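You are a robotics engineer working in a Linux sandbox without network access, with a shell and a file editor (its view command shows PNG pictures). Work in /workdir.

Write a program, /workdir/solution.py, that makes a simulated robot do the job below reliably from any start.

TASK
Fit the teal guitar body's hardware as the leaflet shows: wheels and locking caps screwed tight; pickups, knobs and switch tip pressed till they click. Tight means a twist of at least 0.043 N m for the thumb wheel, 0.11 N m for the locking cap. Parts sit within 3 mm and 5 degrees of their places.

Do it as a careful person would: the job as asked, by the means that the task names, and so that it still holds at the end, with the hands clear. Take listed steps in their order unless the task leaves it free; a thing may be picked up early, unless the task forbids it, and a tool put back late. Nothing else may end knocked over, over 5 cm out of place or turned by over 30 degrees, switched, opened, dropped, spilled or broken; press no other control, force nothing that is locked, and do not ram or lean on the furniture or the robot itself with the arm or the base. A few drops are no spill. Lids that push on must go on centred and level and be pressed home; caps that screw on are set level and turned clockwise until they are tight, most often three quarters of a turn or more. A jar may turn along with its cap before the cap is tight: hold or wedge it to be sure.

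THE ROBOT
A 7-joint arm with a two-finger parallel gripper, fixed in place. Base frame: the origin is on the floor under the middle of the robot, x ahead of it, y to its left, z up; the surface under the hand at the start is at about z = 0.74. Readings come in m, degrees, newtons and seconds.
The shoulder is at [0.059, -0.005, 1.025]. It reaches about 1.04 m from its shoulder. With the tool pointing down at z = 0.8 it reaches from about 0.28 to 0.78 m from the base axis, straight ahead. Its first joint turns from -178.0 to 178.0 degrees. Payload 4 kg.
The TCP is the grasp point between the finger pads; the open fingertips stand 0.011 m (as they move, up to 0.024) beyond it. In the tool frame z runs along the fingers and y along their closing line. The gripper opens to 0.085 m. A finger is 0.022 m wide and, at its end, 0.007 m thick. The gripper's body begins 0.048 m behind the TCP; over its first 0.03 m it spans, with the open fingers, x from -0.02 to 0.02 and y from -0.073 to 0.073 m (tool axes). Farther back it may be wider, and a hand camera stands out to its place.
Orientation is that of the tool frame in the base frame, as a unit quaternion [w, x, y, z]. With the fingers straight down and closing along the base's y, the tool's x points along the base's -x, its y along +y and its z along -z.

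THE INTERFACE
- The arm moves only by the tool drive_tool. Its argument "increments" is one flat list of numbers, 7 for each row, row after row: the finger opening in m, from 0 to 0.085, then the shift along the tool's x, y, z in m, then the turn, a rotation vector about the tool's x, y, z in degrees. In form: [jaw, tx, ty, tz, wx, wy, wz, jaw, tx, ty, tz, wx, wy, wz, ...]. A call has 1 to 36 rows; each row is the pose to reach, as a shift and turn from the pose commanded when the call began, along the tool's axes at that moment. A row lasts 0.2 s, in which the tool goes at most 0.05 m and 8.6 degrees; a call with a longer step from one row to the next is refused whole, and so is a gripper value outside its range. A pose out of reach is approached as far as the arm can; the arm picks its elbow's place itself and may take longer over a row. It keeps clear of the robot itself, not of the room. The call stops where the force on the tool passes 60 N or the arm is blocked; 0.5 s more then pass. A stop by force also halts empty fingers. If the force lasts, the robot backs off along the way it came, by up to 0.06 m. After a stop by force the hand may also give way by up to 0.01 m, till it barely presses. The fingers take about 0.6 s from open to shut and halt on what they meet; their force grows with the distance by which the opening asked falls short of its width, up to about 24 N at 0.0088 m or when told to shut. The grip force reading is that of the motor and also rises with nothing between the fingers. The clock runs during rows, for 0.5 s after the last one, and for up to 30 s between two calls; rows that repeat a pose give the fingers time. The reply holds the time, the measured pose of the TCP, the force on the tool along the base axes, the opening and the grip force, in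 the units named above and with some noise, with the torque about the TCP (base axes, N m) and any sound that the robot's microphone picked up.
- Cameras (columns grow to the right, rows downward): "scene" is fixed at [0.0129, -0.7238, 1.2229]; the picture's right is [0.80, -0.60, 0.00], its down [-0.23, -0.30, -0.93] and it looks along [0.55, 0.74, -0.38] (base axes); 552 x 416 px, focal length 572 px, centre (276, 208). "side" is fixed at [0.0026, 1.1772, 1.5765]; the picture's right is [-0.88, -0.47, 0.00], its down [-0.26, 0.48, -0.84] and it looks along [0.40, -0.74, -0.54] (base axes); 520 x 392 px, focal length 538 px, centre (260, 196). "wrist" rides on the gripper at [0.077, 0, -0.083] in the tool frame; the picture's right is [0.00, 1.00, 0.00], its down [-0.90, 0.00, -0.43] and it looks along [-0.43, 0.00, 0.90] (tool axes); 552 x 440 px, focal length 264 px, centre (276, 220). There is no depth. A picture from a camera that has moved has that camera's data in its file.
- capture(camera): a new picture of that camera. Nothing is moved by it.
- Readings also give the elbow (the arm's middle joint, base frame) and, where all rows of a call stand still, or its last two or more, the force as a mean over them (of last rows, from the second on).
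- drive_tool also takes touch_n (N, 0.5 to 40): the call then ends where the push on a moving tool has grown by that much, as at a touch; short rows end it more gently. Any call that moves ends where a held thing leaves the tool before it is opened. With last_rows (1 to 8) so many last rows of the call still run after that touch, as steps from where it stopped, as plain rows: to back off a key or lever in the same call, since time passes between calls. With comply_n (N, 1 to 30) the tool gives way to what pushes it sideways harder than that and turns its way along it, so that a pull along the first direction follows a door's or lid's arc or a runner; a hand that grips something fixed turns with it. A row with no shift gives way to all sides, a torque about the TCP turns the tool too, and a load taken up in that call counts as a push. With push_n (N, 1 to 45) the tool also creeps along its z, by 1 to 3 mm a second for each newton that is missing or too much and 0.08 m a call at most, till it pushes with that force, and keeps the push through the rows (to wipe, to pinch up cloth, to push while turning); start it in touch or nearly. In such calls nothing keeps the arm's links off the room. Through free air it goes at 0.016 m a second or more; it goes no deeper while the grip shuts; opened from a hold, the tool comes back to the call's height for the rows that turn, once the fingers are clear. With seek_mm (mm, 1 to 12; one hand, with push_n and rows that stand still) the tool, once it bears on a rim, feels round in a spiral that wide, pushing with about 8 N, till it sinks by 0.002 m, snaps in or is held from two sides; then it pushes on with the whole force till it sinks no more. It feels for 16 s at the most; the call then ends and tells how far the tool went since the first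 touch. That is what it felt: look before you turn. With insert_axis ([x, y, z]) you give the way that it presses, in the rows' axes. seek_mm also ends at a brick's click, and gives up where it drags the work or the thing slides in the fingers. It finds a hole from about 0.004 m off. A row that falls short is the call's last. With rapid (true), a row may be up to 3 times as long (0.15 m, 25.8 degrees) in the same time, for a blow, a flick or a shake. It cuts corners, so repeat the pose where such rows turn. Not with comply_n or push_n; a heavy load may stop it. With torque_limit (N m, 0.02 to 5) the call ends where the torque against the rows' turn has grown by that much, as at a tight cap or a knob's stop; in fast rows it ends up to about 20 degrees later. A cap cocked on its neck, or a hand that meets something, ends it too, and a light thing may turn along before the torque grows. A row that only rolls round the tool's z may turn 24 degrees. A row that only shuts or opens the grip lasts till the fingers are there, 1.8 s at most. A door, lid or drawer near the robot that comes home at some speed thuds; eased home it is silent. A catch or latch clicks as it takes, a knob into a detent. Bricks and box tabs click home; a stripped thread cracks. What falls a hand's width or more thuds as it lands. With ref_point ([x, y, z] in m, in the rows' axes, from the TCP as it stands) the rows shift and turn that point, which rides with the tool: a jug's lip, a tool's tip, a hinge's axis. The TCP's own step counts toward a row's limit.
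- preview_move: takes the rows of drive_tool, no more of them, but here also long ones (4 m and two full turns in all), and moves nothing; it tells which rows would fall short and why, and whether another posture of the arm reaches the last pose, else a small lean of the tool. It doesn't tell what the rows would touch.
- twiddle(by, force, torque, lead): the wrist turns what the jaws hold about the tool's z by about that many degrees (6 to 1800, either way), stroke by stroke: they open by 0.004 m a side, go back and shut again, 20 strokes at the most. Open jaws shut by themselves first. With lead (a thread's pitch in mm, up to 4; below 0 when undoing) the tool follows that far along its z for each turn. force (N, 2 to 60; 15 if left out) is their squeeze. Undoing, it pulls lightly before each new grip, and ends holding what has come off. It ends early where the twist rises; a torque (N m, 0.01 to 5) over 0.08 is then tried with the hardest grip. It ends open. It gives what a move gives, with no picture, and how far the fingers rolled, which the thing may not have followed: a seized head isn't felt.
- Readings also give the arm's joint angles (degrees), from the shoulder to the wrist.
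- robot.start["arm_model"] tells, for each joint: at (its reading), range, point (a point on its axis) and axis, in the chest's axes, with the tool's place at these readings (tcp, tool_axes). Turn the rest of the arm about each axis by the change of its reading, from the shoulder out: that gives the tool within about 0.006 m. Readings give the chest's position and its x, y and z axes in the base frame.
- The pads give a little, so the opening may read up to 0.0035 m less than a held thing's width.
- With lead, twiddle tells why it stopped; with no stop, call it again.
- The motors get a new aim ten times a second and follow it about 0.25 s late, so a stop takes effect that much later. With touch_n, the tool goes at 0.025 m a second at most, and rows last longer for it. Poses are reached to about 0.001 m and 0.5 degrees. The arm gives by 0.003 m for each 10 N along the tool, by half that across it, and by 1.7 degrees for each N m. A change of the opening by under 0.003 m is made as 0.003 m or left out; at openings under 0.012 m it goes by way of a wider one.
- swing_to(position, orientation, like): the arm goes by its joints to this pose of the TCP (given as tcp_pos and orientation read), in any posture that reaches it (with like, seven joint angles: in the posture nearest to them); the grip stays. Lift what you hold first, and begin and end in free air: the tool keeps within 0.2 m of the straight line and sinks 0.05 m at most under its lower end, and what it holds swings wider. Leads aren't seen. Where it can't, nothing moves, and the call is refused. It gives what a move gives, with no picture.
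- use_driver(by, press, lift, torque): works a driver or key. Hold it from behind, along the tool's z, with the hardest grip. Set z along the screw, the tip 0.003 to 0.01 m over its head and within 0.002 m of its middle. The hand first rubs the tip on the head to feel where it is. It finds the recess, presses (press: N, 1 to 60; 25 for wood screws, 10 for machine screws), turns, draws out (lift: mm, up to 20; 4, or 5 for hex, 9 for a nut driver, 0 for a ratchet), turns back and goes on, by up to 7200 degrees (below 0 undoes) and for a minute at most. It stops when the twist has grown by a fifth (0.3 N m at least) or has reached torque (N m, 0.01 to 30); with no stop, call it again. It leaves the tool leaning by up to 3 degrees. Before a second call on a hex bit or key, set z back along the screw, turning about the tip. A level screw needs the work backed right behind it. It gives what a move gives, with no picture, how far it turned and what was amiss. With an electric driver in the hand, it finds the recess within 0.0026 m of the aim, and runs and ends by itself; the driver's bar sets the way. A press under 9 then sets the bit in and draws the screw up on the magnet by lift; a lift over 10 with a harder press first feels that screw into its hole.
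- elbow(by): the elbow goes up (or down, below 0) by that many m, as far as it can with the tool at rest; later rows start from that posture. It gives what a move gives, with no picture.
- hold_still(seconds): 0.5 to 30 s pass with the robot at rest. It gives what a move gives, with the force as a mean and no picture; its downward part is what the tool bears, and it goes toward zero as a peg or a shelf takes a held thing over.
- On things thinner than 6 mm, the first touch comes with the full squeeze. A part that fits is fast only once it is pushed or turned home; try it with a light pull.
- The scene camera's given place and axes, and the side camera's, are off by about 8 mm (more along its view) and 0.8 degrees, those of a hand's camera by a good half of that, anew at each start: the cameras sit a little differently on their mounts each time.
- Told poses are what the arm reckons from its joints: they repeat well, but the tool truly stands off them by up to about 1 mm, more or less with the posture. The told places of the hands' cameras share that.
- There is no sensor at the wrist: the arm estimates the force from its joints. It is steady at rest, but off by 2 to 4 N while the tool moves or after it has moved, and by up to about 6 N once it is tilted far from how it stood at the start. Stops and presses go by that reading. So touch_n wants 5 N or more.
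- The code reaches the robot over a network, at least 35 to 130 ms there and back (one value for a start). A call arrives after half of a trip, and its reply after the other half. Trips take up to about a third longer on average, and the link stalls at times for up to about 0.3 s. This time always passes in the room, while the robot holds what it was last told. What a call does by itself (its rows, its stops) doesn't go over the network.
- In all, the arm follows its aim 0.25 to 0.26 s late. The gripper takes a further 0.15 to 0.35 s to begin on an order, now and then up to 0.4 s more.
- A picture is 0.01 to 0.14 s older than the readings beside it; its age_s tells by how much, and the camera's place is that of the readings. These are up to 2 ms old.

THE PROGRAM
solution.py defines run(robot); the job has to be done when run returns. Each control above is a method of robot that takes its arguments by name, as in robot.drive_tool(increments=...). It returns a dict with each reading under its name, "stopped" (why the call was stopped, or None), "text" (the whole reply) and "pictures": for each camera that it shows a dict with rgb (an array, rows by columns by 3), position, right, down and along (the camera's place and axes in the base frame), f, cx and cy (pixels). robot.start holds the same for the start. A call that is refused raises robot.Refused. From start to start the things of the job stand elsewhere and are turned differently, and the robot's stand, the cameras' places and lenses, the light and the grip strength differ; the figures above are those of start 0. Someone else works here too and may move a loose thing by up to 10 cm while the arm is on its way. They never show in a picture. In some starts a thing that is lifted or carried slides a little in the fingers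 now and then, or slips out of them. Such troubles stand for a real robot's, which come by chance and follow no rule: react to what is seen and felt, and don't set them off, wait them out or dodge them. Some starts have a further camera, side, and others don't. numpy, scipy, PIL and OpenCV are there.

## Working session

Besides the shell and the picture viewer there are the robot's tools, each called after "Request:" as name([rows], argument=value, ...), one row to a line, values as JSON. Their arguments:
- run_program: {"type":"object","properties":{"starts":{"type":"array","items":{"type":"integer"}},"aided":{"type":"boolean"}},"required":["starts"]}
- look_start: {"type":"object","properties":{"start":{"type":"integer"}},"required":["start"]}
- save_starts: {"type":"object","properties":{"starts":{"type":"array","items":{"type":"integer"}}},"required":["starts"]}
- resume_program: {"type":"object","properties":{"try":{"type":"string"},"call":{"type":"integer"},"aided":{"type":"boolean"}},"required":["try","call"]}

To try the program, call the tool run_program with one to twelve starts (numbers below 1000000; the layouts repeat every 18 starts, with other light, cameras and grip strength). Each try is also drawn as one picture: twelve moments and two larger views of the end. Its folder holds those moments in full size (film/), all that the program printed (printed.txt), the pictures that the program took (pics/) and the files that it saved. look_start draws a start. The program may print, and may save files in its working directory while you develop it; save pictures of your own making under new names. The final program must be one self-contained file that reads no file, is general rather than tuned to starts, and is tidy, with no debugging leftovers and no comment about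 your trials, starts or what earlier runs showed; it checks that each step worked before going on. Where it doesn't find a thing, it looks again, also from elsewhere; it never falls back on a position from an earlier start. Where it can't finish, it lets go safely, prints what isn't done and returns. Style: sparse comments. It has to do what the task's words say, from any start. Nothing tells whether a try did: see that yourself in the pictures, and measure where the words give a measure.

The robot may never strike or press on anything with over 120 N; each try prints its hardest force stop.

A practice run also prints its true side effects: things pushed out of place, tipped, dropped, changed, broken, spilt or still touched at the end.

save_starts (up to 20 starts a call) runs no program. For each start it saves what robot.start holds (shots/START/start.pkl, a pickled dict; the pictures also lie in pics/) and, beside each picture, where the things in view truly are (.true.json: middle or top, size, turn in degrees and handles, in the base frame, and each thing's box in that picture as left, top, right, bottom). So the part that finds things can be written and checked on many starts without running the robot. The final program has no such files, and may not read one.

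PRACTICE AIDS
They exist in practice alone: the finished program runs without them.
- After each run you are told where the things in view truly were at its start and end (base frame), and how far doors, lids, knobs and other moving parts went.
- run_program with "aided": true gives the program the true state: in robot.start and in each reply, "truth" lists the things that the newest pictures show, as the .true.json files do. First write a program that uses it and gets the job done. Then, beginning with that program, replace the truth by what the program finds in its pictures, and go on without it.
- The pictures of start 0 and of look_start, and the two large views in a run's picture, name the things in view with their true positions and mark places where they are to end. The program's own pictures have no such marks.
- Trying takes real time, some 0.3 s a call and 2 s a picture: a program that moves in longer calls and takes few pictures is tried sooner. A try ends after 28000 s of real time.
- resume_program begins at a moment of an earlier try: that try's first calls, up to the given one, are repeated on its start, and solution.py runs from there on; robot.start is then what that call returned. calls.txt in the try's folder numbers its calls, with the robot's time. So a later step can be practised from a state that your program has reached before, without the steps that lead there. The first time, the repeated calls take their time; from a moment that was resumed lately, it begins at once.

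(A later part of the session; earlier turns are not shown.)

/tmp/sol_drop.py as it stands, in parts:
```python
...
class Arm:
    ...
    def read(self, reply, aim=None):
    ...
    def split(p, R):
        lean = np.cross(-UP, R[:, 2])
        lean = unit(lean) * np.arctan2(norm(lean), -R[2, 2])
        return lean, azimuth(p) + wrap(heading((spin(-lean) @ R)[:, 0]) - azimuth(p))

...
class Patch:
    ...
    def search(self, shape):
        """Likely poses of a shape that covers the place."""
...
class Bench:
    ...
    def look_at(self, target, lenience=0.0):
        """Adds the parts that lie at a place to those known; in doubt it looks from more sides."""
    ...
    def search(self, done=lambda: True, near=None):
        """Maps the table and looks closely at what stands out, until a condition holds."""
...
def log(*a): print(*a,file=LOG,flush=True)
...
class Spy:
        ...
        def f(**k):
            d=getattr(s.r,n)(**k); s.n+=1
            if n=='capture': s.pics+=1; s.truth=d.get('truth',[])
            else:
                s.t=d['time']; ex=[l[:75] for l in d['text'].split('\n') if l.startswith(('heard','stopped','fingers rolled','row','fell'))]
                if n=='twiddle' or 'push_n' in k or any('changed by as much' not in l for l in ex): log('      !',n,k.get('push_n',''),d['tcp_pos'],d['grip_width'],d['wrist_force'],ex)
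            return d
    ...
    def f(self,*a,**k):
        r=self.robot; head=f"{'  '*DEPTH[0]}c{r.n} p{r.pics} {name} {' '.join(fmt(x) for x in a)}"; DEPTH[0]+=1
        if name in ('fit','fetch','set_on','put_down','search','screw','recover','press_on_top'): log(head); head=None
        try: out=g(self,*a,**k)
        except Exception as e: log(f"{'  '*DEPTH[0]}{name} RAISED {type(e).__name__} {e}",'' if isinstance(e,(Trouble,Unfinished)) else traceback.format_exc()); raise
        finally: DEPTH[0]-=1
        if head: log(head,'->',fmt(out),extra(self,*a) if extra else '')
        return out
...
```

Request:
run_program(starts=[200,201,202,203,204,205,206,207,208,209,210,211], aided=true)

```text
start 200: the program did not end by itself; ended at 716 s after 483 calls; force stops 0; side effects: none; picture: runs/020_start200/film.png
truly, at the start (base frame, m): guitar body middle [0.643, 0.13, 0.773], turned -90.0 degrees; saddle bridge middle [0.484, 0.422, 0.746], turned -20.0 degrees; stop tailpiece middle [0.588, -0.12, 0.755], turned -73.0 degrees; thumb wheel middle [0.539, 0.363, 0.744], turned -160.0 degrees; locking cap middle [0.683, -0.215, 0.756], turned -90.0 degrees; thumb wheel middle [0.644, 0.484, 0.753], turned -173.0 degrees; locking cap middle [0.687, -0.254, 0.747], turned -55.0 degrees; guitar pickup middle [0.514, -0.344, 0.755], turned -32.0 degrees; guitar pickup middle [0.849, 0.409, 0.755], turned 59.0 degrees; volume knob middle [0.64, -0.337, 0.747], turned 24.0 degrees; volume knob middle [0.587, -0.272, 0.747], turned 89.0 degrees; tone knob middle [0.555, 0.525, 0.752], turned -5.0 degrees; tone knob middle [0.533, 0.485, 0.756], turned -90.0 degrees; switch tip middle [0.651, -0.225, 0.755], turned 155.0 degrees;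 brown hardware board middle [0.643, -0.175, 0.744], turned -90.0 degrees
truly, at the end (base frame, m): guitar body middle [0.643, 0.13, 0.773], turned -90.0 degrees; saddle bridge middle [0.484, 0.422, 0.746], turned -20.0 degrees; stop tailpiece middle [0.588, -0.12, 0.755], turned -73.0 degrees; thumb wheel middle [0.605, 0.281, 0.786], turned 169.0 degrees; locking cap middle [0.683, -0.215, 0.756], turned -90.0 degrees; thumb wheel middle [0.645, 0.482, 0.753], turned -162.0 degrees; locking cap middle [0.687, -0.254, 0.747], turned -55.0 degrees; guitar pickup middle [0.514, -0.344, 0.755], turned -32.0 degrees; guitar pickup middle [0.849, 0.409, 0.755], turned 59.0 degrees; volume knob middle [0.64, -0.337, 0.747], turned 24.0 degrees; volume knob middle [0.587, -0.272, 0.747], turned 89.0 degrees; tone knob middle [0.555, 0.525, 0.752], turned -5.0 degrees; tone knob middle [0.533, 0.485, 0.756], turned -90.0 degrees; switch tip middle [0.645, -0.153, 0.755], turned 113.0 degrees

start 201: the program ran to its end; ended at 6401 s after 3971 calls; force stops 0; side effects: none; picture: runs/020_start201/film.png
truly, at the start (base frame, m): guitar body middle [0.512, 0.083, 0.773], turned -93.0 degrees; saddle bridge middle [0.438, 0.364, 0.755], turned -89.0 degrees; stop tailpiece middle [0.423, -0.191, 0.755], turned -90.0 degrees; thumb wheel middle [0.684, 0.368, 0.744], turned -117.0 degrees; locking cap middle [0.461, -0.268, 0.756], turned 71.0 degrees; thumb wheel middle [0.479, 0.407, 0.753], turned -128.0 degrees; locking cap middle [0.6, -0.237, 0.756], turned -176.0 degrees; guitar pickup middle [0.407, -0.341, 0.755], turned 85.0 degrees; guitar pickup middle [0.546, 0.534, 0.755], turned 24.0 degrees; volume knob middle [0.314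, -0.136, 0.747], turned -24.0 degrees; volume knob middle [0.689, -0.27, 0.747], turned 155.0 degrees; tone knob middle [0.447, 0.503, 0.747], turned 89.0 degrees; tone knob middle [0.397, 0.437, 0.756], turned -89.0 degrees; switch tip middle [0.515, -0.188, 0.755], turned -44.0 degrees; beige hardware board middle [0.507, 0.399, 0.744], turned -89.0 degrees
truly, at the end (base frame, m): guitar body middle [0.512, 0.083, 0.773], turned -93.0 degrees; saddle bridge middle [0.516, 0.133, 0.799], turned -93.0 degrees; stop tailpiece middle [0.519, 0.181, 0.792], turned -93.0 degrees; thumb wheel middle [0.48, 0.135, 0.788], turned -121.0 degrees; locking cap middle [0.56, 0.179, 0.805], turned 101.0 degrees; thumb wheel middle [0.553, 0.131, 0.788], turned -147.0 degrees; locking cap middle [0.478, 0.183, 0.805], turned -84.0 degrees; guitar pickup middle [0.51, -0.007, 0.78], turned 87.0 degrees; guitar pickup middle [0.514, 0.085, 0.78], turned 87.0 degrees; volume knob middle [0.426, 0.127, 0.791], turned 26.0 degrees; volume knob middle [0.388, 0.161, 0.791], turned -150.0 degrees; tone knob middle [0.432, 0.189, 0.791], turned 70.0 degrees; tone knob middle [0.4, 0.225, 0.791], turned -173.0 degrees; switch tip middle [0.591, -0.073, 0.799], turned -136.0 degrees; brown hardware board middle [0.493, -0.225, 0.744], turned -90.0 degrees; green mini plug middle [0.594, -0.332, 0.754], turned -90.0 degrees
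FAILED no saddle bridge was found

start 202: the program ran to its end; ended at 2557 s after 1532 calls; force stops 0; side effects: none; picture: runs/020_start202/film.png
truly, at the start (base frame, m): guitar body middle [0.543, -0.02, 0.773], turned -90.0 degrees; saddle bridge middle [0.458, 0.252, 0.755], turned -177.0 degrees; stop tailpiece middle [0.473, -0.291, 0.755], turned -90.0 degrees; thumb wheel middle [0.712, 0.256, 0.744], turned -99.0 degrees; locking cap middle [0.583, -0.365, 0.756], turned -90.0 degrees; thumb wheel middle [0.567, 0.333, 0.753], turned -90.0 degrees; locking cap middle [0.728, -0.282, 0.747], turned -128.0 degrees; guitar pickup middle [0.75, -0.079, 0.755], turned -26.0 degrees; guitar pickup middle [0.377, 0.264, 0.76], turned -8.0 degrees; volume knob middle [0.452, -0.448, 0.747], turned 28.0 degrees; volume knob middle [0.365, -0.407, 0.747], turned -51.0 degrees; tone knob middle [0.427, 0.394, 0.747], turned 142.0 degrees; tone knob middle [0.512, 0.395, 0.747], turned -88.0 degrees; switch tip middle [0.533, -0.365, 0.757], turned -90.0 degrees; brown hardware board middle [0.543, -0.325, 0.744], turned -90.0 degrees; green mini plug middle [0.644, -0.432, 0.754], turned -90.0 degrees
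truly, at the end (base frame, m): guitar body middle [0.543, -0.02, 0.773], turned -90.0 degrees; saddle bridge middle [0.545, 0.031, 0.799], turned 90.0 degrees; stop tailpiece middle [0.544, 0.078, 0.792], turned -90.0 degrees; thumb wheel middle [0.508, 0.03, 0.788], turned -117.0 degrees; locking cap middle [0.586, 0.078, 0.805], turned -81.0 degrees; thumb wheel middle [0.582, 0.03, 0.788], turned -131.0 degrees; locking cap middle [0.504, 0.078, 0.805], turned -105.0 degrees; guitar pickup middle [0.545, -0.11, 0.78], turned -90.0 degrees; guitar pickup middle [0.545, -0.018, 0.78], turned -90.0 degrees; volume knob middle [0.455, 0.02, 0.791], turned 74.0 degrees; volume knob middle [0.415, 0.052, 0.791], turned -14.0 degrees; tone knob middle [0.424, 0.116, 0.791], turned 93.0 degrees; tone knob middle [0.458, 0.082, 0.791], turned -127.0 degrees; switch tip middle [0.629, -0.172, 0.799], turned -64.0 degrees; brown hardware board middle [0.543, -0.325, 0.744], turned -90.0 degrees

start 203: the program ran to its end; ended at 12844 s after 9115 calls; force stops 0; side effects: modular blue b was pushed out of place; modular blue cable was pushed out of place; picture: runs/020_start203/film.png
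truly, at the start (base frame, m): guitar body middle [0.462, 0.032, 0.773], turned -93.0 degrees; saddle bridge middle [0.508, 0.298, 0.755], turned -127.0 degrees; stop tailpiece middle [0.362, -0.252, 0.755], turned -172.0 degrees; thumb wheel middle [0.625, 0.279, 0.744], turned 26.0 degrees; locking cap middle [0.483, -0.315, 0.756], turned -90.0 degrees; thumb wheel middle [0.48, 0.373, 0.753], turned -90.0 degrees; locking cap middle [0.65, -0.232, 0.747], turned -122.0 degrees; guitar pickup middle [0.508, -0.241, 0.764], turned -90.0 degrees; guitar pickup middle [0.442, 0.497, 0.755], turned 178.0 degrees; volume knob middle [0.389, -0.403, 0.747], turned -38.0 degrees; volume knob middle [0.626, -0.329, 0.747], turned 178.0 degrees; tone knob middle [0.406, 0.396, 0.756], turned -142.0 degrees; tone knob middle [0.326, 0.413, 0.752], turned 3.0 degrees; switch tip middle [0.491, -0.287, 0.755], turned -5.0 degrees; guitar leaflet middle [0.811, 0.008, 0.873], turned -89.0 degrees; beige hardware board middle [0.444, 0.333, 0.744], turned -90.0 degrees
truly, at the end (base frame, m): guitar body middle [0.579, -0.018, 0.773], turned -117.0 degrees; saddle bridge middle [0.508, 0.298, 0.755], turned -127.0 degrees; stop tailpiece middle [0.627, 0.067, 0.792], turned -118.0 degrees; thumb wheel middle [0.637, 0.008, 0.788], turned -29.0 degrees; locking cap middle [0.586, -0.007, 0.771], turned -37.0 degrees; thumb wheel middle [0.614, -0.024, 0.774], turned -117.0 degrees; locking cap middle [0.663, 0.049, 0.805], turned -108.0 degrees; guitar pickup middle [0.51, -0.273, 0.764], turned -99.0 degrees; guitar pickup middle [0.394, 0.164, 0.755], turned 110.0 degrees; volume knob middle [0.52, 0.058, 0.791], turned 15.0 degrees; volume knob middle [0.499, 0.105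, 0.791], turned 79.0 degrees; tone knob middle [0.551, 0.111, 0.791], turned -173.0 degrees; tone knob middle [0.536, 0.157, 0.791], turned -178.0 degrees; switch tip middle [0.586, -0.193, 0.799], turned 59.0 degrees; brown hardware board middle [0.442, -0.296, 0.744], turned -98.0 degrees; green mini plug middle [0.541, -0.388, 0.754], turned -89.0 degrees
FAILED no thumb wheel was found
FAILED the locking cap could not be picked up
FAILED the black pickup would not go home
FAILED the cream pickup cannot be gripped

start 204: the program ran to its end; ended at 3545 s after 2327 calls; force stops 0; side effects: none; picture: runs/020_start204/film.png
truly, at the start (base frame, m): guitar body middle [0.472, -0.019, 0.773], turned -93.0 degrees; saddle bridge middle [0.568, 0.395, 0.746], turned -77.0 degrees; stop tailpiece middle [0.373, -0.291, 0.755], turned -90.0 degrees; thumb wheel middle [0.357, 0.28, 0.753], turned 54.0 degrees; locking cap middle [0.458, -0.333, 0.756], turned -178.0 degrees; thumb wheel middle [0.429, 0.278, 0.753], turned -101.0 degrees; locking cap middle [0.27, -0.282, 0.747], turned -18.0 degrees; guitar pickup middle [0.436, -0.443, 0.755], turned 101.0 degrees; guitar pickup middle [0.644, 0.299, 0.755], turned 32.0 degrees; volume knob middle [0.304, -0.443, 0.747], turned -49.0 degrees; volume knob middle [0.56, -0.328, 0.756], turned 106.0 degrees; tone knob middle [0.42, 0.363, 0.756], turned -30.0 degrees; tone knob middle [0.36, 0.372, 0.753], turned 88.0 degrees; switch tip middle [0.454, -0.277, 0.755], turned 83.0 degrees; beige hardware board middle [0.443, 0.295, 0.744], turned -90.0 degrees
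truly, at the end (base frame, m): guitar body middle [0.472, -0.019, 0.773], turned -93.0 degrees; saddle bridge middle [0.479, 0.062, 0.789], turned 87.0 degrees; stop tailpiece middle [0.486, 0.21, 0.746], turned -90.0 degrees; thumb wheel middle [0.439, 0.032, 0.788], turned 19.0 degrees; locking cap middle [0.458, -0.333, 0.756], turned -178.0 degrees; thumb wheel middle [0.513, 0.029, 0.788], turned 167.0 degrees; locking cap middle [0.27, -0.282, 0.747], turned -18.0 degrees; guitar pickup middle [0.469, -0.109, 0.78], turned 87.0 degrees; guitar pickup middle [0.474, -0.017, 0.78], turned -93.0 degrees; volume knob middle [0.386, 0.025, 0.791], turned 20.0 degrees; volume knob middle [0.347, 0.059, 0.791], turned -124.0 degrees; tone knob middle [0.36, 0.123, 0.791], turned 161.0 degrees; tone knob middle [0.392, 0.087, 0.791], turned 86.0 degrees; switch tip middle [0.55, -0.175, 0.799], turned 104.0 degrees; brown hardware board middle [0.443, -0.325, 0.744], turned -90.0 degrees; green mini plug middle [0.544, -0.432, 0.754], turned -90.0 degrees
FAILED the saddle bridge cannot be gripped
FAILED the stop tailpiece cannot be gripped

start 205: the program ran to its end; ended at 5537 s after 3804 calls; force stops 0; side effects: guitar tip on the floor; picture: runs/020_start205/film.png
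truly, at the start (base frame, m): guitar body middle [0.511, 0.051, 0.773], turned -90.0 degrees; saddle bridge middle [0.685, 0.339, 0.746], turned 28.0 degrees; stop tailpiece middle [0.423, -0.241, 0.755], turned -90.0 degrees; thumb wheel middle [0.404, 0.333, 0.753], turned 64.0 degrees; locking cap middle [0.533, -0.315, 0.756], turned -90.0 degrees; thumb wheel middle [0.47, 0.365, 0.753], turned -119.0 degrees; locking cap middle [0.354, -0.4, 0.747], turned -132.0 degrees; guitar pickup middle [0.672, -0.322, 0.755], turned 177.0 degrees; guitar pickup middle [0.566, 0.483, 0.755], turned 128.0 degrees; volume knob middle [0.322, -0.244, 0.747], turned -93.0 degrees; volume knob middle [0.319, 0.064, 0.747], turned 43.0 degrees; tone knob middle [0.407, 0.445, 0.747], turned 62.0 degrees; tone knob middle [0.406, 0.391, 0.756], turned 11.0 degrees; switch tip middle [0.484, -0.285, 0.755], turned -5.0 degrees; brown hardware board middle [0.493, -0.275, 0.744], turned -90.0 degrees
truly, at the end (base frame, m): guitar body middle [0.511, 0.051, 0.773], turned -90.0 degrees; saddle bridge middle [0.512, 0.102, 0.799], turned -90.0 degrees; stop tailpiece middle [0.51, 0.123, 0.788], turned 87.0 degrees; thumb wheel middle [0.549, 0.102, 0.788], turned 30.0 degrees; locking cap middle [0.533, -0.315, 0.756], turned -90.0 degrees; thumb wheel middle [0.475, 0.101, 0.788], turned -146.0 degrees; locking cap middle [0.354, -0.4, 0.747], turned -132.0 degrees; guitar pickup middle [0.514, -0.039, 0.78], turned -90.0 degrees; guitar pickup middle [0.513, 0.053, 0.78], turned 90.0 degrees; volume knob middle [0.423, 0.09, 0.791], turned -39.0 degrees; volume knob middle [0.382, 0.122, 0.791], turned 52.0 degrees; tone knob middle [0.391, 0.186, 0.791], turned 15.0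 degrees; tone knob middle [0.425, 0.152, 0.791], turned -13.0 degrees; switch tip middle [0.123, -0.589, 0.006], turned -70.0 degrees; brown hardware board middle [0.493, -0.275, 0.744], turned -90.0 degrees; green mini plug middle [0.594, -0.382, 0.754], turned -90.0 degrees
FAILED the stop tailpiece cannot be gripped
FAILED no switch tip was found

start 206: the program ran to its end; ended at 3306 s after 2000 calls; force stops 0; side effects: none; picture: runs/020_start206/film.png
truly, at the start (base frame, m): guitar body middle [0.551, 0.029, 0.773], turned -92.0 degrees; saddle bridge middle [0.541, 0.495, 0.746], turned 25.0 degrees; stop tailpiece middle [0.446, -0.278, 0.755], turned 136.0 degrees; thumb wheel middle [0.383, 0.359, 0.744], turned -73.0 degrees; locking cap middle [0.535, -0.238, 0.756], turned 79.0 degrees; thumb wheel middle [0.568, 0.361, 0.753], turned -148.0 degrees; locking cap middle [0.36, -0.362, 0.747], turned 125.0 degrees; guitar pickup middle [0.75, -0.249, 0.755], turned 86.0 degrees; guitar pickup middle [0.735, 0.457, 0.755], turned 143.0 degrees; volume knob middle [0.637, -0.242, 0.756], turned 17.0 degrees; volume knob middle [0.546, -0.408, 0.747], turned 41.0 degrees; tone knob middle [0.452, 0.464, 0.747], turned 145.0 degrees; tone knob middle [0.466, 0.411, 0.756], turned -179.0 degrees; switch tip middle [0.519, -0.302, 0.755], turned 34.0 degrees; beige hardware board middle [0.565, 0.344, 0.744], turned -92.0 degrees
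truly, at the end (base frame, m): guitar body middle [0.551, 0.029, 0.773], turned -92.0 degrees; saddle bridge middle [0.555, 0.079, 0.799], turned -93.0 degrees; stop tailpiece middle [0.557, 0.127, 0.792], turned 88.0 degrees; thumb wheel middle [0.518, 0.081, 0.788], turned 27.0 degrees; locking cap middle [0.598, 0.125, 0.805], turned 97.0 degrees; thumb wheel middle [0.592, 0.078, 0.788], turned 174.0 degrees; locking cap middle [0.516, 0.129, 0.805], turned 163.0 degrees; guitar pickup middle [0.549, -0.061, 0.78], turned 88.0 degrees; guitar pickup middle [0.553, 0.031, 0.78], turned 88.0 degrees; volume knob middle [0.426, 0.106, 0.791], turned 155.0 degrees; volume knob middle [0.465, 0.073, 0.791], turned 97.0 degrees; tone knob middle [0.437, 0.17, 0.791], turned -96.0 degrees; tone knob middle [0.47, 0.135, 0.791], turned 150.0 degrees; switch tip middle [0.63, -0.126, 0.799], turned 163.0 degrees; brown hardware board middle [0.543, -0.275, 0.744], turned -90.0 degrees; green mini plug middle [0.644, -0.382, 0.754], turned -90.0 degrees

start 207: the program ran to its end; ended at 5047 s after 3337 calls; force stops 0; side effects: none; picture: runs/020_start207/film.png
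truly, at the start (base frame, m): guitar body middle [0.585, -0.175, 0.773], turned -87.0 degrees; saddle bridge middle [0.581, 0.278, 0.746], turned 113.0 degrees; stop tailpiece middle [0.449, -0.474, 0.755], turned 34.0 degrees; thumb wheel middle [0.716, 0.179, 0.744], turned -117.0 degrees; locking cap middle [0.592, -0.493, 0.756], turned 13.0 degrees; thumb wheel middle [0.553, 0.171, 0.753], turned 76.0 degrees; locking cap middle [0.37, -0.483, 0.747], turned -91.0 degrees; guitar pickup middle [0.506, -0.605, 0.755], turned 73.0 degrees; guitar pickup middle [0.469, 0.081, 0.764], turned 84.0 degrees; volume knob middle [0.385, -0.583, 0.747], turned -45.0 degrees; volume knob middle [0.667, -0.527, 0.756], turned 108.0 degrees; tone knob middle [0.5, 0.253, 0.747], turned -14.0 degrees; tone knob middle [0.433, 0.185, 0.756], turned -90.0 degrees; switch tip middle [0.547, -0.489, 0.755], turned 134.0 degrees; beige hardware board middle [0.543, 0.145, 0.744], turned -90.0 degrees
truly, at the end (base frame, m): guitar body middle [0.585, -0.175, 0.773], turned -88.0 degrees; saddle bridge middle [0.589, -0.091, 0.789], turned 97.0 degrees; stop tailpiece middle [0.583, -0.077, 0.801], turned 92.0 degrees; thumb wheel middle [0.547, -0.126, 0.788], turned -133.0 degrees; locking cap middle [0.592, -0.493, 0.756], turned 13.0 degrees; thumb wheel middle [0.621, -0.123, 0.788], turned 47.0 degrees; locking cap middle [0.37, -0.483, 0.747], turned -91.0 degrees; guitar pickup middle [0.59, -0.265, 0.78], turned 92.0 degrees; guitar pickup middle [0.589, -0.185, 0.796], turned -46.0 degrees; volume knob middle [0.495, -0.139, 0.791], turned -2.0 degrees; volume knob middle [0.454, -0.108, 0.791], turned 121.0 degrees; tone knob middle [0.495, -0.077, 0.791],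 turned -48.0 degrees; tone knob middle [0.46, -0.044, 0.791], turned -102.0 degrees; switch tip middle [0.677, -0.323, 0.799], turned 28.0 degrees; beige hardware board middle [0.543, 0.145, 0.744], turned -90.0 degrees
FAILED the saddle bridge cannot be gripped
FAILED the stop tailpiece would not go home
FAILED the black pickup could not be picked up

start 208: the program ran to its end; ended at 17738 s after 11056 calls; force stops 0; side effects: none; picture: runs/020_start208/film.png
truly, at the start (base frame, m): guitar body middle [0.593, -0.07, 0.773], turned -90.0 degrees; saddle bridge middle [0.492, 0.244, 0.755], turned 81.0 degrees; stop tailpiece middle [0.512, -0.359, 0.755], turned -67.0 degrees; thumb wheel middle [0.78, 0.069, 0.744], turned -116.0 degrees; locking cap middle [0.589, -0.331, 0.756], turned 150.0 degrees; thumb wheel middle [0.618, 0.263, 0.753], turned -141.0 degrees; locking cap middle [0.726, -0.384, 0.756], turned 88.0 degrees; guitar pickup middle [0.658, -0.341, 0.764], turned -90.0 degrees; guitar pickup middle [0.611, 0.416, 0.755], turned -126.0 degrees; volume knob middle [0.585, -0.459, 0.752], turned 175.0 degrees; volume knob middle [0.52, -0.526, 0.747], turned 112.0 degrees; tone knob middle [0.492, 0.367, 0.747], turned -175.0 degrees; tone knob middle [0.539, 0.337, 0.747], turned 163.0 degrees; switch tip middle [0.589, -0.384, 0.755], turned -154.0 degrees; brown hardware board middle [0.593, -0.375, 0.744], turned -90.0 degrees
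truly, at the end (base frame, m): guitar body middle [0.592, -0.067, 0.773], turned -91.0 degrees; saddle bridge middle [0.492, 0.244, 0.755], turned 81.0 degrees; stop tailpiece middle [0.595, 0.031, 0.792], turned -90.0 degrees; thumb wheel middle [0.557, -0.017, 0.788], turned 103.0 degrees; locking cap middle [0.636, 0.03, 0.805], turned 163.0 degrees; thumb wheel middle [0.631, -0.017, 0.788], turned -160.0 degrees; locking cap middle [0.554, 0.031, 0.805], turned 117.0 degrees; guitar pickup middle [0.593, -0.157, 0.78], turned 89.0 degrees; guitar pickup middle [0.594, -0.065, 0.78], turned -90.0 degrees; volume knob middle [0.504, -0.026, 0.791], turned -91.0 degrees; volume knob middle [0.56, -0.204, 0.789], turned 131.0 degrees; tone knob middle [0.474, 0.07, 0.791], turned 67.0 degrees; tone knob middle [0.508, 0.036, 0.791], turned 108.0 degrees; switch tip middle [0.677, -0.22, 0.798], turned -46.0 degrees; brown hardware board middle [0.593, -0.375, 0.744], turned -90.0 degrees
FAILED the thumb wheel would not go home
FAILED no volume knob was found

start 209: the program ran to its end; ended at 6455 s after 4291 calls; force stops 0; side effects: none; picture: runs/020_start209/film.png
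truly, at the start (base frame, m): guitar body middle [0.516, -0.009, 0.773], turned -85.0 degrees; saddle bridge middle [0.413, 0.29, 0.755], turned -94.0 degrees; stop tailpiece middle [0.423, -0.291, 0.755], turned -90.0 degrees; thumb wheel middle [0.694, 0.247, 0.744], turned -104.0 degrees; locking cap middle [0.533, -0.365, 0.756], turned -90.0 degrees; thumb wheel middle [0.517, 0.265, 0.753], turned 124.0 degrees; locking cap middle [0.568, -0.359, 0.756], turned 77.0 degrees; guitar pickup middle [0.378, -0.436, 0.755], turned 50.0 degrees; guitar pickup middle [0.593, 0.451, 0.755], turned 170.0 degrees; volume knob middle [0.694, -0.327, 0.747], turned -2.0 degrees; volume knob middle [0.635, -0.38, 0.753], turned 54.0 degrees; tone knob middle [0.375, 0.395, 0.747], turned 0.0 degrees; tone knob middle [0.461, 0.406, 0.747], turned 27.0 degrees; switch tip middle [0.483, -0.365, 0.757], turned -90.0 degrees; beige hardware board middle [0.493, 0.295, 0.744], turned -90.0 degrees
truly, at the end (base frame, m): guitar body middle [0.516, -0.01, 0.773], turned -85.0 degrees; saddle bridge middle [0.514, 0.041, 0.799], turned -84.0 degrees; stop tailpiece middle [0.51, 0.088, 0.792], turned -85.0 degrees; thumb wheel middle [0.477, 0.037, 0.788], turned -122.0 degrees; locking cap middle [0.469, 0.085, 0.805], turned 15.0 degrees; thumb wheel middle [0.551, 0.044, 0.788], turned 154.0 degrees; locking cap middle [0.551, 0.092, 0.805], turned 127.0 degrees; guitar pickup middle [0.526, -0.099, 0.78], turned 95.0 degrees; guitar pickup middle [0.518, -0.007, 0.78], turned 95.0 degrees; volume knob middle [0.383, 0.051, 0.791], turned 15.0 degrees; volume knob middle [0.425, 0.023, 0.791], turned 105.0 degrees; tone knob middle [0.423, 0.085, 0.791], turned -34.0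 degrees; tone knob middle [0.386, 0.116, 0.791], turned -1.0 degrees; switch tip middle [0.615, -0.154, 0.799], turned -62.0 degrees; brown hardware board middle [0.493, -0.323, 0.744], turned -91.0 degrees; green mini plug middle [0.594, -0.432, 0.754], turned -90.0 degrees
FAILED no saddle bridge was found

start 210: the program ran to its end; ended at 2317 s after 1437 calls; force stops 0; side effects: none; picture: runs/020_start210/film.png
truly, at the start (base frame, m): guitar body middle [0.643, 0.03, 0.773], turned -90.0 degrees; saddle bridge middle [0.573, 0.274, 0.754], turned -72.0 degrees; stop tailpiece middle [0.573, -0.241, 0.755], turned -90.0 degrees; thumb wheel middle [0.572, 0.332, 0.753], turned 118.0 degrees; locking cap middle [0.683, -0.315, 0.756], turned -90.0 degrees; thumb wheel middle [0.654, 0.33, 0.753], turned 76.0 degrees; locking cap middle [0.651, -0.395, 0.747], turned 84.0 degrees; guitar pickup middle [0.719, -0.24, 0.764], turned 56.0 degrees; guitar pickup middle [0.718, 0.5, 0.755], turned 131.0 degrees; volume knob middle [0.513, -0.368, 0.747], turned -24.0 degrees; volume knob middle [0.595, -0.418, 0.747], turned 8.0 degrees; tone knob middle [0.616, 0.425, 0.752], turned -36.0 degrees; tone knob middle [0.564, 0.474, 0.747], turned -9.0 degrees; switch tip middle [0.648, -0.231, 0.755], turned -11.0 degrees; brown hardware board middle [0.643, -0.275, 0.744], turned -90.0 degrees; green mini plug middle [0.744, -0.382, 0.754], turned -90.0 degrees
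truly, at the end (base frame, m): guitar body middle [0.643, 0.03, 0.773], turned -90.0 degrees; saddle bridge middle [0.643, 0.102, 0.789], turned 92.0 degrees; stop tailpiece middle [0.645, 0.128, 0.792], turned -90.0 degrees; thumb wheel middle [0.682, 0.08, 0.788], turned 28.0 degrees; locking cap middle [0.686, 0.128, 0.805], turned -73.0 degrees; thumb wheel middle [0.608, 0.08, 0.788], turned 58.0 degrees; locking cap middle [0.674, -0.194, 0.747], turned 102.0 degrees; guitar pickup middle [0.645, -0.06, 0.78], turned 90.0 degrees; guitar pickup middle [0.645, 0.032, 0.78], turned 90.0 degrees; volume knob middle [0.515, 0.102, 0.791], turned 73.0 degrees; volume knob middle [0.555, 0.07, 0.791], turned 52.0 degrees; tone knob middle [0.558, 0.132, 0.791], turned -86.0 degrees; tone knob middle [0.524, 0.166, 0.791], turned -32.0 degrees; switch tip middle [0.729, -0.122, 0.799], turned -87.0 degrees; brown hardware board middle [0.643, -0.275, 0.744], turned -90.0 degrees
FAILED the saddle bridge cannot be gripped
FAILED the locking cap cannot be gripped

start 211: the program did not end by itself; ended at 1922 s after 1075 calls; force stops 0; side effects: none; picture: runs/020_start211/film.png
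truly, at the start (base frame, m): guitar body middle [0.593, 0.03, 0.773], turned -90.0 degrees; saddle bridge middle [0.448, 0.43, 0.747], turned 85.0 degrees; stop tailpiece middle [0.523, -0.19, 0.749], turned -92.0 degrees; thumb wheel middle [0.596, 0.496, 0.744], turned 15.0 degrees; locking cap middle [0.642, -0.29, 0.756], turned -106.0 degrees; thumb wheel middle [0.629, 0.394, 0.753], turned 28.0 degrees; locking cap middle [0.468, -0.323, 0.756], turned 149.0 degrees; guitar pickup middle [0.795, -0.245, 0.755], turned 104.0 degrees; guitar pickup middle [0.528, 0.31, 0.764], turned 180.0 degrees; volume knob middle [0.584, -0.439, 0.747], turned -174.0 degrees; volume knob middle [0.489, -0.384, 0.747], turned 130.0 degrees; tone knob middle [0.56, 0.398, 0.756], turned -74.0 degrees; tone knob middle [0.495, 0.459, 0.747], turned 83.0 degrees; switch tip middle [0.625, -0.251, 0.755], turned -50.0 degrees; brown hardware board middle [0.593, -0.275, 0.744], turned -90.0 degrees
truly, at the end (base frame, m): guitar body middle [0.593, 0.03, 0.773], turned -90.0 degrees; saddle bridge middle [0.595, 0.08, 0.799], turned -90.0 degrees; stop tailpiece middle [0.596, 0.128, 0.792], turned -90.0 degrees; thumb wheel middle [0.632, 0.08, 0.788], turned 1.0 degrees; locking cap middle [0.618, 0.065, 0.789], turned -80.0 degrees; thumb wheel middle [0.558, 0.08, 0.788], turned -161.0 degrees; locking cap middle [0.636, 0.128, 0.805], turned -175.0 degrees; guitar pickup middle [0.795, -0.245, 0.755], turned 104.0 degrees; guitar pickup middle [0.528, 0.31, 0.764], turned 180.0 degrees; volume knob middle [0.584, -0.439, 0.747], turned -174.0 degrees; volume knob middle [0.489, -0.384, 0.747], turned 130.0 degrees; tone knob middle [0.56, 0.398, 0.756], turned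 -74.0 degrees; tone knob middle [0.495, 0.459, 0.747], turned 83.0 degrees; switch tip middle [0.625, -0.251, 0.755], turned -50.0 degrees; beige hardware board middle [0.593, 0.345, 0.744], turned -90.0 degrees
```

```bash
cd /workdir; for r in 200 211; do echo == $r; ls runs/020_start$r; cat runs/020_start$r/printed.txt; tail -4 runs/020_start$r/calls.txt; tail -12 runs/020_start$r/log.txt | cut -c1-200; done; grep -c DROP runs/020_start*/log.txt | tr '\n' ' '; grep -h "^END" runs/020_start*/log.txt; free -m
```

```text
== 200
calls.txt
film
film.png
log.txt
pics
printed.txt
solution.py
state357.pkl
state381.pkl
state78.pkl
480 713.7 s drive_tool
481 714.5 s drive_tool
482 714.6 s capture
483 716.2 s drive_tool
    c405 p131 pick <thumb wheel [0.6452, 0.4828, 0.7533] T0 s0.87> G(straight=False tilt10 yaw38 jaw0.035 off[-4.1, 0.0, 21.8]) -> True w0.0207 j[38.0, 72.0, -9.0, 31.0, 10.0, 67.0, -5.0]
    c411 p132 put_down 
      DROP thumb wheel [0.618 0.463 0.816] 3 12
      put_down RAISED Trouble the held thing left the tool 
    fetch RAISED Trouble the held thing left the tool 
  c412 p132 recover 
  c414 p132 fetch thumb wheel
      TRUTH thumb wheel [0.645, 0.482, 0.753] yaw -162.0 tilt 0 body [-351.0, -2.0, -29.0]
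    c414 p132 look_at [0.6178, 0.4627, 0.756] -> () 
    c426 p136 search _ [0.6178, 0.4627, 0.756]
        c426 p136 rise  -> None 
      TRUTH red mini plug [0.744, -0.422, 0.754] yaw -90.0 tilt 90 body [553.0, 99.0, -28.0]
== 211
calls.txt
film
film.png
log.txt
pics
printed.txt
solution.py
state258.pkl
state361.pkl
state429.pkl
state488.pkl
state618.pkl
state716.pkl
state78.pkl
state803.pkl
state863.pkl
state946.pkl
1072 1918.8 s drive_tool
1073 1919.6 s drive_tool
1074 1919.7 s capture
1075 1921.5 s drive_tool
      TRUTH locking cap [0.618, 0.065, 0.789] yaw -80.0 tilt 0 body [-33.0, 23.0, 7.0]
    c877 p240 look_at [0.5922, 0.0883, 0.789] -> () 
    c889 p244 search _ [0.5922, 0.0883, 0.789]
        c889 p244 rise  -> None 
      c889 p244 map_table  -> None (None, '[0.5949, 0.0319, 0.782]', [0.5, 2.9, -8.1, -3.9, 9.8, -0.1])
      c946 p262 look_at [0.678, 0.271, 0.751] 0.0000 -> () 
      c958 p266 look_at [0.6615, -0.0695, 0.787] 0.0000 -> () 
      c970 p270 look_at [0.558, 0.28, 0.751] 0.0000 -> () 
      c982 p274 look_at [0.4635, 0.409, 0.751] 0.0000 -> () 
      c994 p278 look_at [0.5925, -0.0425, 0.787] 0.0000 -> () 
      c1006 p282 look_at [0.573, -0.146, 0.787] 0.0000 -> () 
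        c1018 p286 rise  -> None 
runs/020_start200/log.txt:2 runs/020_start201/log.txt:12 runs/020_start202/log.txt:13 runs/020_start203/log.txt:12 runs/020_start204/log.txt:13 runs/020_start205/log.txt:11 runs/020_start206/log.txt:13 runs/020_start207/log.txt:10 runs/020_start208/log.txt:16 runs/020_start209/log.txt:15 runs/020_start210/log.txt:11 runs/020_start211/log.txt:7 END 3971 1227 6401.4 5566
END 1532 417 2557.4 2470
END 9114 2576 12844.0 11153
END 2327 674 3544.6 3440
END 3804 1181 5537.4 5077
END 2000 550 3305.5 3127
END 3335 944 5047.1 4483
END 11056 3471 17737.7 14280
END 4291 1325 6454.6 5653
END 1437 400 2317.2 2313
               total        used        free      shared  buff/cache   available
Mem:            3984         390        2883          13         979        3594
Swap:              0           0           0
```

```bash
cd /workdir && cat > dr.py <<'E'
import sys,re,glob
tot=ok=0
for run in sorted(glob.glob(f'/workdir/runs/{sys.argv[1]}_start*')):
    L=open(run+'/log.txt').read(); B=re.split(r'\n(?=c\d+ p\d+ fit \[)',L)[1:]
    for b in B:
        if 'DROP' not in b and 'FAILED' not in b and 'left the tool' not in b: continue
        c=[int(x) for x in re.findall(r'\bc(\d+) p\d+',b)]; kind=re.search(r'fit \[([a-z ]+) ',b).group(1)
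        T=re.findall(r'TRUTH (?:guitar )?(?:\w+ )?'+kind.split()[-1]+r' .*? tilt (\S+) body (\[.*?\])',b)
        n=lambda s:len(re.findall(s,b)); f=re.search('FAILED (.*)',b); tot+=1; ok+=not f
        if f or max(c)-c[0]>int(sys.argv[2]):
            print(run[-3:],f'c{c[0]}',kind,'calls',max(c)-c[0],'drops',n('DROP'),'maps',n('map_table'),'pickF',n('pick .*-> False'),'put',n('put_down \n'),'hN',n('height_on.*-> None'),' '.join(f"T{t}{p.replace('.0','').replace(' ','')}" for t,p in T[:3]),'FAIL '+f.group(1)[-18:] if f else '')
print(ok,tot)
E
python3 dr.py 020 190
```

```text
201 c395 saddle bridge calls 2438 drops 1 maps 8 pickF 0 put 0 hN 0 T0[-48,-1,17] FAIL e bridge was found
201 c3173 cream pickup calls 203 drops 2 maps 2 pickF 0 put 0 hN 0 T0[150,-3,16] T0[147,-2,16] T0[93,-0,-2] 
202 c515 saddle bridge calls 211 drops 1 maps 1 pickF 0 put 3 hN 0 T165[-228,-48,-30] T135[-304,-34,-26] T90[-296,-50,-26] 
203 c345 thumb wheel calls 3104 drops 1 maps 11 pickF 2 put 7 hN 0 T90[-279,-63,-23] T0[-281,-60,-29] T0[-48,-37,9] FAIL mb wheel was found
203 c3539 locking cap calls 3649 drops 1 maps 24 pickF 16 put 0 hN 0 T180[-10,12,-11] FAIL d not be picked up
203 c7189 black pickup calls 1236 drops 2 maps 0 pickF 0 put 13 hN 0 T16[-224,-127,-22] T0[-246,-100,-27] T0[-72,-252,-27] FAIL  would not go home
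203 c8426 cream pickup calls 0 drops 0 maps 0 pickF 0 put 0 hN 0  FAIL  cannot be gripped
203 c8467 volume knob calls 357 drops 2 maps 1 pickF 7 put 1 hN 0 T90[-3,-15,-6] T86[-3,-17,-6] T90[-3,-19,-6] 
204 c570 saddle bridge calls 36 drops 1 maps 0 pickF 0 put 0 hN 0 T90[-81,2,7] FAIL  cannot be gripped
204 c607 stop tailpiece calls 136 drops 2 maps 0 pickF 0 put 1 hN 1 T0[0,2,6] T10[-97,1,18] T0[-305,-6,-27] FAIL  cannot be gripped
204 c744 black pickup calls 275 drops 1 maps 2 pickF 0 put 1 hN 0 T13[-67,26,33] T79[-56,70,21] T0[-245,194,-27] 
204 c1114 volume knob calls 235 drops 2 maps 2 pickF 0 put 2 hN 0 T0[220,71,-35] T0[221,67,-35] T0[321,61,-26] 
204 c1593 switch tip calls 732 drops 2 maps 4 pickF 0 put 4 hN 0 T90[302,33,-27] T90[309,16,-27] T90[434,-25,-36] 
205 c450 stop tailpiece calls 143 drops 1 maps 1 pickF 0 put 0 hN 0 T180[-68,-2,6] FAIL  cannot be gripped
205 c646 cream pickup calls 271 drops 2 maps 2 pickF 0 put 1 hN 0 T0[139,29,16] T0[122,20,16] T25[96,-1,7] 
205 c966 volume knob calls 223 drops 2 maps 2 pickF 0 put 2 hN 0 T0[-1,-196,-35] T0[-280,-80,-26] T0[-237,-89,-26] 
205 c1407 switch tip calls 2395 drops 1 maps 8 pickF 0 put 2 hN 0 T180[377,-54,-24] T88[638,-401,-775] FAIL itch tip was found
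206 c742 saddle bridge calls 256 drops 1 maps 1 pickF 2 put 3 hN 0 T0[-487,46,-36] T0[-332,42,-27] T135[-73,0,7] 
206 c1635 tone knob calls 229 drops 2 maps 2 pickF 0 put 2 hN 0 T86[-337,-80,-21] T0[-436,-14,-35] T0[-134,-123,9] 
207 c434 saddle bridge calls 59 drops 1 maps 0 pickF 0 put 0 hN 0 T0[-339,31,-27] T90[-81,-3,7] FAIL  cannot be gripped
207 c494 stop tailpiece calls 1237 drops 1 maps 4 pickF 0 put 11 hN 12 T0[265,-134,-27] T10[-96,-1,19] T0[-327,9,-27] FAIL  would not go home
207 c1732 black pickup calls 938 drops 1 maps 4 pickF 16 put 0 hN 0 T22[-56,-9,28] T37[-62,-35,39] T146[4,-7,15] FAIL d not be picked up
207 c2933 tone knob calls 197 drops 1 maps 2 pickF 0 put 1 hN 0 T0[-282,-212,-35] T0[-134,-121,9] 
207 c3142 switch tip calls 191 drops 2 maps 1 pickF 0 put 3 hN 0 T88[28,-203,-35] T90[89,-191,-35] T0[119,-174,-33] 
208 c483 thumb wheel calls 379 drops 2 maps 0 pickF 0 put 1 hN 1 T0[-180,32,4] T0[-156,33,4] T0[-50,36,6] FAIL  would not go home
208 c863 thumb wheel calls 5002 drops 2 maps 20 pickF 0 put 3 hN 0 T180[-44,-14,3] T180[-281,-1,-30] T90[-286,-18,-24] 
208 c5877 stop tailpiece calls 216 drops 1 maps 1 pickF 0 put 0 hN 0 T0[-14,-1,5] T0[-97,0,9] 
208 c6346 cream pickup calls 2870 drops 2 maps 19 pickF 0 put 4 hN 5 T0[243,51,-18] T0[91,-1,-2] T0[-297,32,-18] 
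208 c9350 volume knob calls 1167 drops 0 maps 4 pickF 0 put 0 hN 0  FAIL ume knob was found
208 c10575 tone knob calls 240 drops 2 maps 2 pickF 0 put 1 hN 0 T0[-169,-104,7] T42[-144,-123,14] T0[-291,-5,-26] 
208 c10827 switch tip calls 227 drops 2 maps 1 pickF 0 put 4 hN 0 T90[431,-102,-36] T90[407,-134,-36] T88[455,-128,-36] 
209 c548 saddle bridge calls 2446 drops 1 maps 8 pickF 0 put 0 hN 0 T0[-48,-1,17] FAIL e bridge was found
209 c3204 locking cap calls 208 drops 1 maps 1 pickF 0 put 2 hN 0 T90[-248,61,-24] T0[-292,75,-26] T0[-97,-42,23] 
209 c3424 black pickup calls 285 drops 2 maps 2 pickF 0 put 1 hN 0 T49[-65,26,31] T18[-22,76,20] T0[-22,75,15] 
210 c484 saddle bridge calls 58 drops 1 maps 0 pickF 0 put 1 hN 0 T0[-313,-50,-27] T90[-75,-0,7] FAIL  cannot be gripped
210 c704 locking cap calls 95 drops 1 maps 1 pickF 0 put 0 hN 0 T0[225,31,-35] FAIL  cannot be gripped
86 103
```

```bash
cd /workdir && cat > seg.sh <<'E'
#!/bin/bash
# seg.sh RUN FROM N : compact log from call FROM
awk -v c=$2 '{if(match($0,/c[0-9]+ p[0-9]+/)){n=substr($0,RSTART+1)+0; if(n>=c)on=1}} on' runs/$1/log.txt | sed -E 's/^ +//; s/feel_down \[[^]]*\]/fd/; s/look_in_hand/lih/; s/straight=//; s/ j\[.*//; s/fingers rolled/rolled/; s/stopped: the twist at the wrist rose to the torque asked for/TIGHT/; s/\.0([],])/\1/g; s/ yaw -?[0-9.]+ tilt/ T/; s/map_table  -> None \(None, /MAP /; s/, /,/g; s/ 0.0000 -> / -> /' | grep -v -E 'fd 0.0040 7 -> -?0.000|rise  -> |^c[0-9]+ p[0-9]+ (fetch|recover)|RAISED Trouble the held|TRUTH .*(plug|cable|leaflet|board)' | awk '/look_at.*-> \(\) $/{e++; if(e>1)next} !/look_at.*-> \(\) $/{if(e>1)print "  ("e" empty)"; e=0} {print substr($0,1,170)}' | head -$3
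E
chmod +x seg.sh; ./seg.sh 020_start203 345 46; echo ....; ./seg.sh 020_start203 3539 44
```

```text
c345 p104 fit [thumb wheel -48,-37]
c345 p104 search _
c345 p104 MAP '[0.4643,0.0335,0.7818]',[-0.1,-1.5,-7.6,-2.5,-4.5,4.3])
c402 p122 look_at [0.501,0.3415,0.751] -> (<thumb wheel [0.4993,0.3413,0.7529] T179 s0.74>) 
c426 p130 pick <thumb wheel [0.4993,0.3413,0.7529] T179 s0.74> G(False tilt36 yaw77 jaw0.035 off[7.6,-0,22.4]) -> True w0.02
c432 p131 put_down 
c433 p131 fd -> 0.0094 
TRUTH thumb wheel [0.417,0.316,0.759] T 90 body [-279,-63,-23]
c438 p131 look_at [0.4197,0.3164,0.764] -> (<thumb wheel [0.4167,0.3156,0.759] T90 s0.71>) 
c462 p139 pick <thumb wheel [0.4167,0.3156,0.759] T90 s0.71> G(False tilt36 yaw-58 jaw0.035 off[-0.6,0,23.5]) -> True w0.0208
c468 p140 put_down 
c469 p140 fd -> 0.0083 
TRUTH thumb wheel [0.42,0.317,0.753] T 0 body [-281,-60,-29]
c474 p140 look_at [0.4202,0.3167,0.757] -> (<thumb wheel [0.4197,0.3164,0.7531] T0 s0.83>) 
c486 p144 pick <thumb wheel [0.4197,0.3164,0.7531] T0 s0.83> G(True tilt0 yaw41 jaw0.035 off[0,0,21.5]) -> True w0.0208
c492 p145 set_on [thumb wheel -48,-37]
c492 p145 lih  -> (V 0.0000 0.8735) 
DROP thumb wheel [0.429 0.084 0.839] 17 19
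TRUTH thumb wheel [0.43,0.084,0.791] T 0 body [-48,-37,9]
c498 p146 look_at [0.4293,0.0842,0.8088] -> (<thumb wheel [0.43,0.0834,0.791] T180 s0.82>) 
c522 p154 pick <thumb wheel [0.43,0.0834,0.791] T180 s0.82> G(False tilt36 yaw-0 jaw0.035 off[3.6,-0,20.4]) -> True w0.02
c528 p155 put_down 
! drive_tool  [0.431,0.154,0.8445] 0.0 [0.5,-1.3,-0.1] ['stopped in row 7: the held thing left the tool; the commanded pose is now t']
put_down RAISED Trouble stopped in row 7: the held thing left the tool 
fetch RAISED Trouble stopped in row 7: the held thing left the tool 
TRUTH guitar body [0.447,0.072,0.778] T 1 body [-37,-19,-4]
TRUTH thumb wheel [0.494,0.114,0.794] T 1 body [-82,25,12]
TRUTH thumb wheel [0.421,0.127,0.797] T 1 body [-91,-49,15]
c531 p155 look_at [0.4272,0.1485,0.7888] -> () 
c543 p159 search _ [0.4272,0.1485,0.7888]
c543 p159 MAP '[0.4487,0.0745,0.7821]',[-3.2,-3.1,-4.5,-4.1,8.5,0.5])
c621 p184 look_at [0.426,0.1765,0.787] -> () 
  (6 empty)
c693 p208 MAP '[0.4487,0.0745,0.7821]',[-3.2,-3.1,-4.5,-4.1,8.5,0.5])
c750 p226 look_at [0.357,0.0595,0.787] -> () 
  (5 empty)
c810 p246 look_at [0.4185,0.127,0.787] -> (<thumb wheel [0.4214,0.1277,0.794] T178 s0.60>) 
c838 p255 fd 0.0040 7 -> 0.0046 
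c834 p254 pick <thumb wheel [0.4214,0.1277,0.794] T178 s0.60> G(False tilt36 yaw-106 jaw0.033 off[-0.5,0,18.4]) -> False w0.0333
c840 p255 look_at [0.4214,0.1277,0.794] -> (<thumb wheel [0.4214,0.1277,0.7938] T178 s0.60>) 
c864 p263 pick <thumb wheel [0.4214,0.1277,0.7938] T178 s0.60> G(False tilt36 yaw151 jaw0.033 off[3.5,-0,18.4]) -> False w0.0335
c867 p264 look_at [0.4214,0.1277,0.7938] -> (<thumb wheel [0.4212,0.1278,0.794] T178 s0.60>) 
c896 p273 fd 0.0040 7 -> 0.0030 
c892 p272 pick <thumb wheel [0.4212,0.1278,0.794] T178 s0.60> G(False tilt36 yaw145 jaw0.033 off[3.5,-0,18.4]) -> True w0.0203
c899 p273 put_down 
! drive_tool  [0.4158,0.1331,0.8403] 0.0 [-0.8,-0.5,2.9] ['stopped in row 8: the held thing left the tool; the commanded pose is now t']
....
c3539 p1126 fit [locking cap -96,-41]
c3541 p1126 pick <locking cap [0.4754,-0.3422,0.756] T0 s0.80> G(True tilt0 yaw-88 jaw0.032 off[0,0,20.1]) -> True w0.0177
c3547 p1127 set_on [locking cap -96,-41]
c3547 p1127 lih  -> (V -0.0001 0.6898) 
DROP locking cap [ 0.587 -0.008  0.834] 22 31
TRUTH locking cap [0.597,-0.014,0.771] T 180 body [-10,12,-11]
c3553 p1128 look_at [0.5865,-0.0082,0.7708] -> () 
c3577 p1136 search _ [0.5865,-0.0082,0.7708]
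c3577 p1136 MAP '[0.5816,-0.0173,0.7818]',[-0.3,-1.6,-7.6,-2.8,-3.4,2.2])
c3634 p1154 look_at [0.522,-0.1205,0.787] -> () 
  (6 empty)
c3718 p1182 MAP '[0.5816,-0.0173,0.7818]',[-0.3,-1.6,-7.6,-2.8,-3.4,2.2])
c3775 p1200 look_at [0.732,0.1285,0.751] -> () 
  (8 empty)
c3871 p1232 MAP '[0.5816,-0.0173,0.7818]',[-0.3,-1.6,-7.6,-2.8,-3.4,2.2])
c3928 p1250 look_at [0.573,-0.26,0.751] -> () 
  (14 empty)
c4096 p1306 MAP '[0.5816,-0.0173,0.7818]',[-0.3,-1.6,-7.6,-2.8,-3.4,2.2])
c4153 p1324 look_at [0.615,-0.02,0.787] 0.0500 -> (<locking cap [0.5974,-0.0137,0.7719] T176 s0.58>) 
c4181 p1333 fd 0.0040 7 -> 0.0099 
c4177 p1332 pick <locking cap [0.5974,-0.0137,0.7719] T176 s0.58> G(False tilt20 yaw71 jaw0.024 off[7.7,-0,24.2]) -> False w0.0237
TRUTH thumb wheel [0.611,-0.022,0.776] T 113 body [-9,28,-6]
c4183 p1333 look_at [0.5974,-0.0137,0.7719] -> () 
c4207 p1341 search _ [0.5974,-0.0137,0.7719]
c4207 p1341 MAP '[0.5816,-0.0173,0.7818]',[-0.3,-1.6,-7.6,-2.8,-3.4,2.2])
c4264 p1359 look_at [0.6375,-0.053,0.787] -> () 
  (2 empty)
c4288 p1367 look_at [0.6,-0.038,0.787] -> (<locking cap [0.5971,-0.0134,0.772] T174 s0.61>) 
c4316 p1376 fd 0.0040 7 -> 0.0162 
c4312 p1375 pick <locking cap [0.5971,-0.0134,0.772] T174 s0.61> G(False tilt10 yaw-125 jaw0.025 off[-7.8,0,22.1]) -> False w0.0255
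c4320 p1376 look_at [0.5971,-0.0134,0.772] -> (<locking cap [0.597,-0.0133,0.772] T173 s0.58>) 
c4348 p1385 fd 0.0040 7 -> 0.0076 
c4344 p1384 pick <locking cap [0.597,-0.0133,0.772] T173 s0.58> G(False tilt28 yaw-128 jaw0.025 off[-4.4,-0,24.2]) -> False w0.0252
TRUTH thumb wheel [0.607,-0.024,0.774] T 90 body [-6,26,-8]
c4350 p1385 look_at [0.597,-0.0133,0.772] -> () 
c4374 p1393 search _ [0.597,-0.0133,0.772]
c4374 p1393 MAP '[0.5816,-0.0173,0.7818]',[-0.3,-1.6,-7.6,-2.8,-3.4,2.2])
c4431 p1411 look_at [0.606,0.1915,0.751] -> () 
  (4 empty)
c4479 p1427 look_at [0.6,-0.038,0.787] -> (<locking cap [0.5969,-0.0131,0.7719] T177 s0.58>) 
c4507 p1436 fd 0.0040 7 -> 0.0129 
c4503 p1435 pick <locking cap [0.5969,-0.0131,0.7719] T177 s0.58> G(False tilt36 yaw-124 jaw0.024 off[-11.4,0,22.4]) -> False w0.0244
c4511 p1436 look_at [0.5969,-0.0131,0.7719] -> () 
c4535 p1444 search _ [0.5969,-0.0131,0.7719]
```

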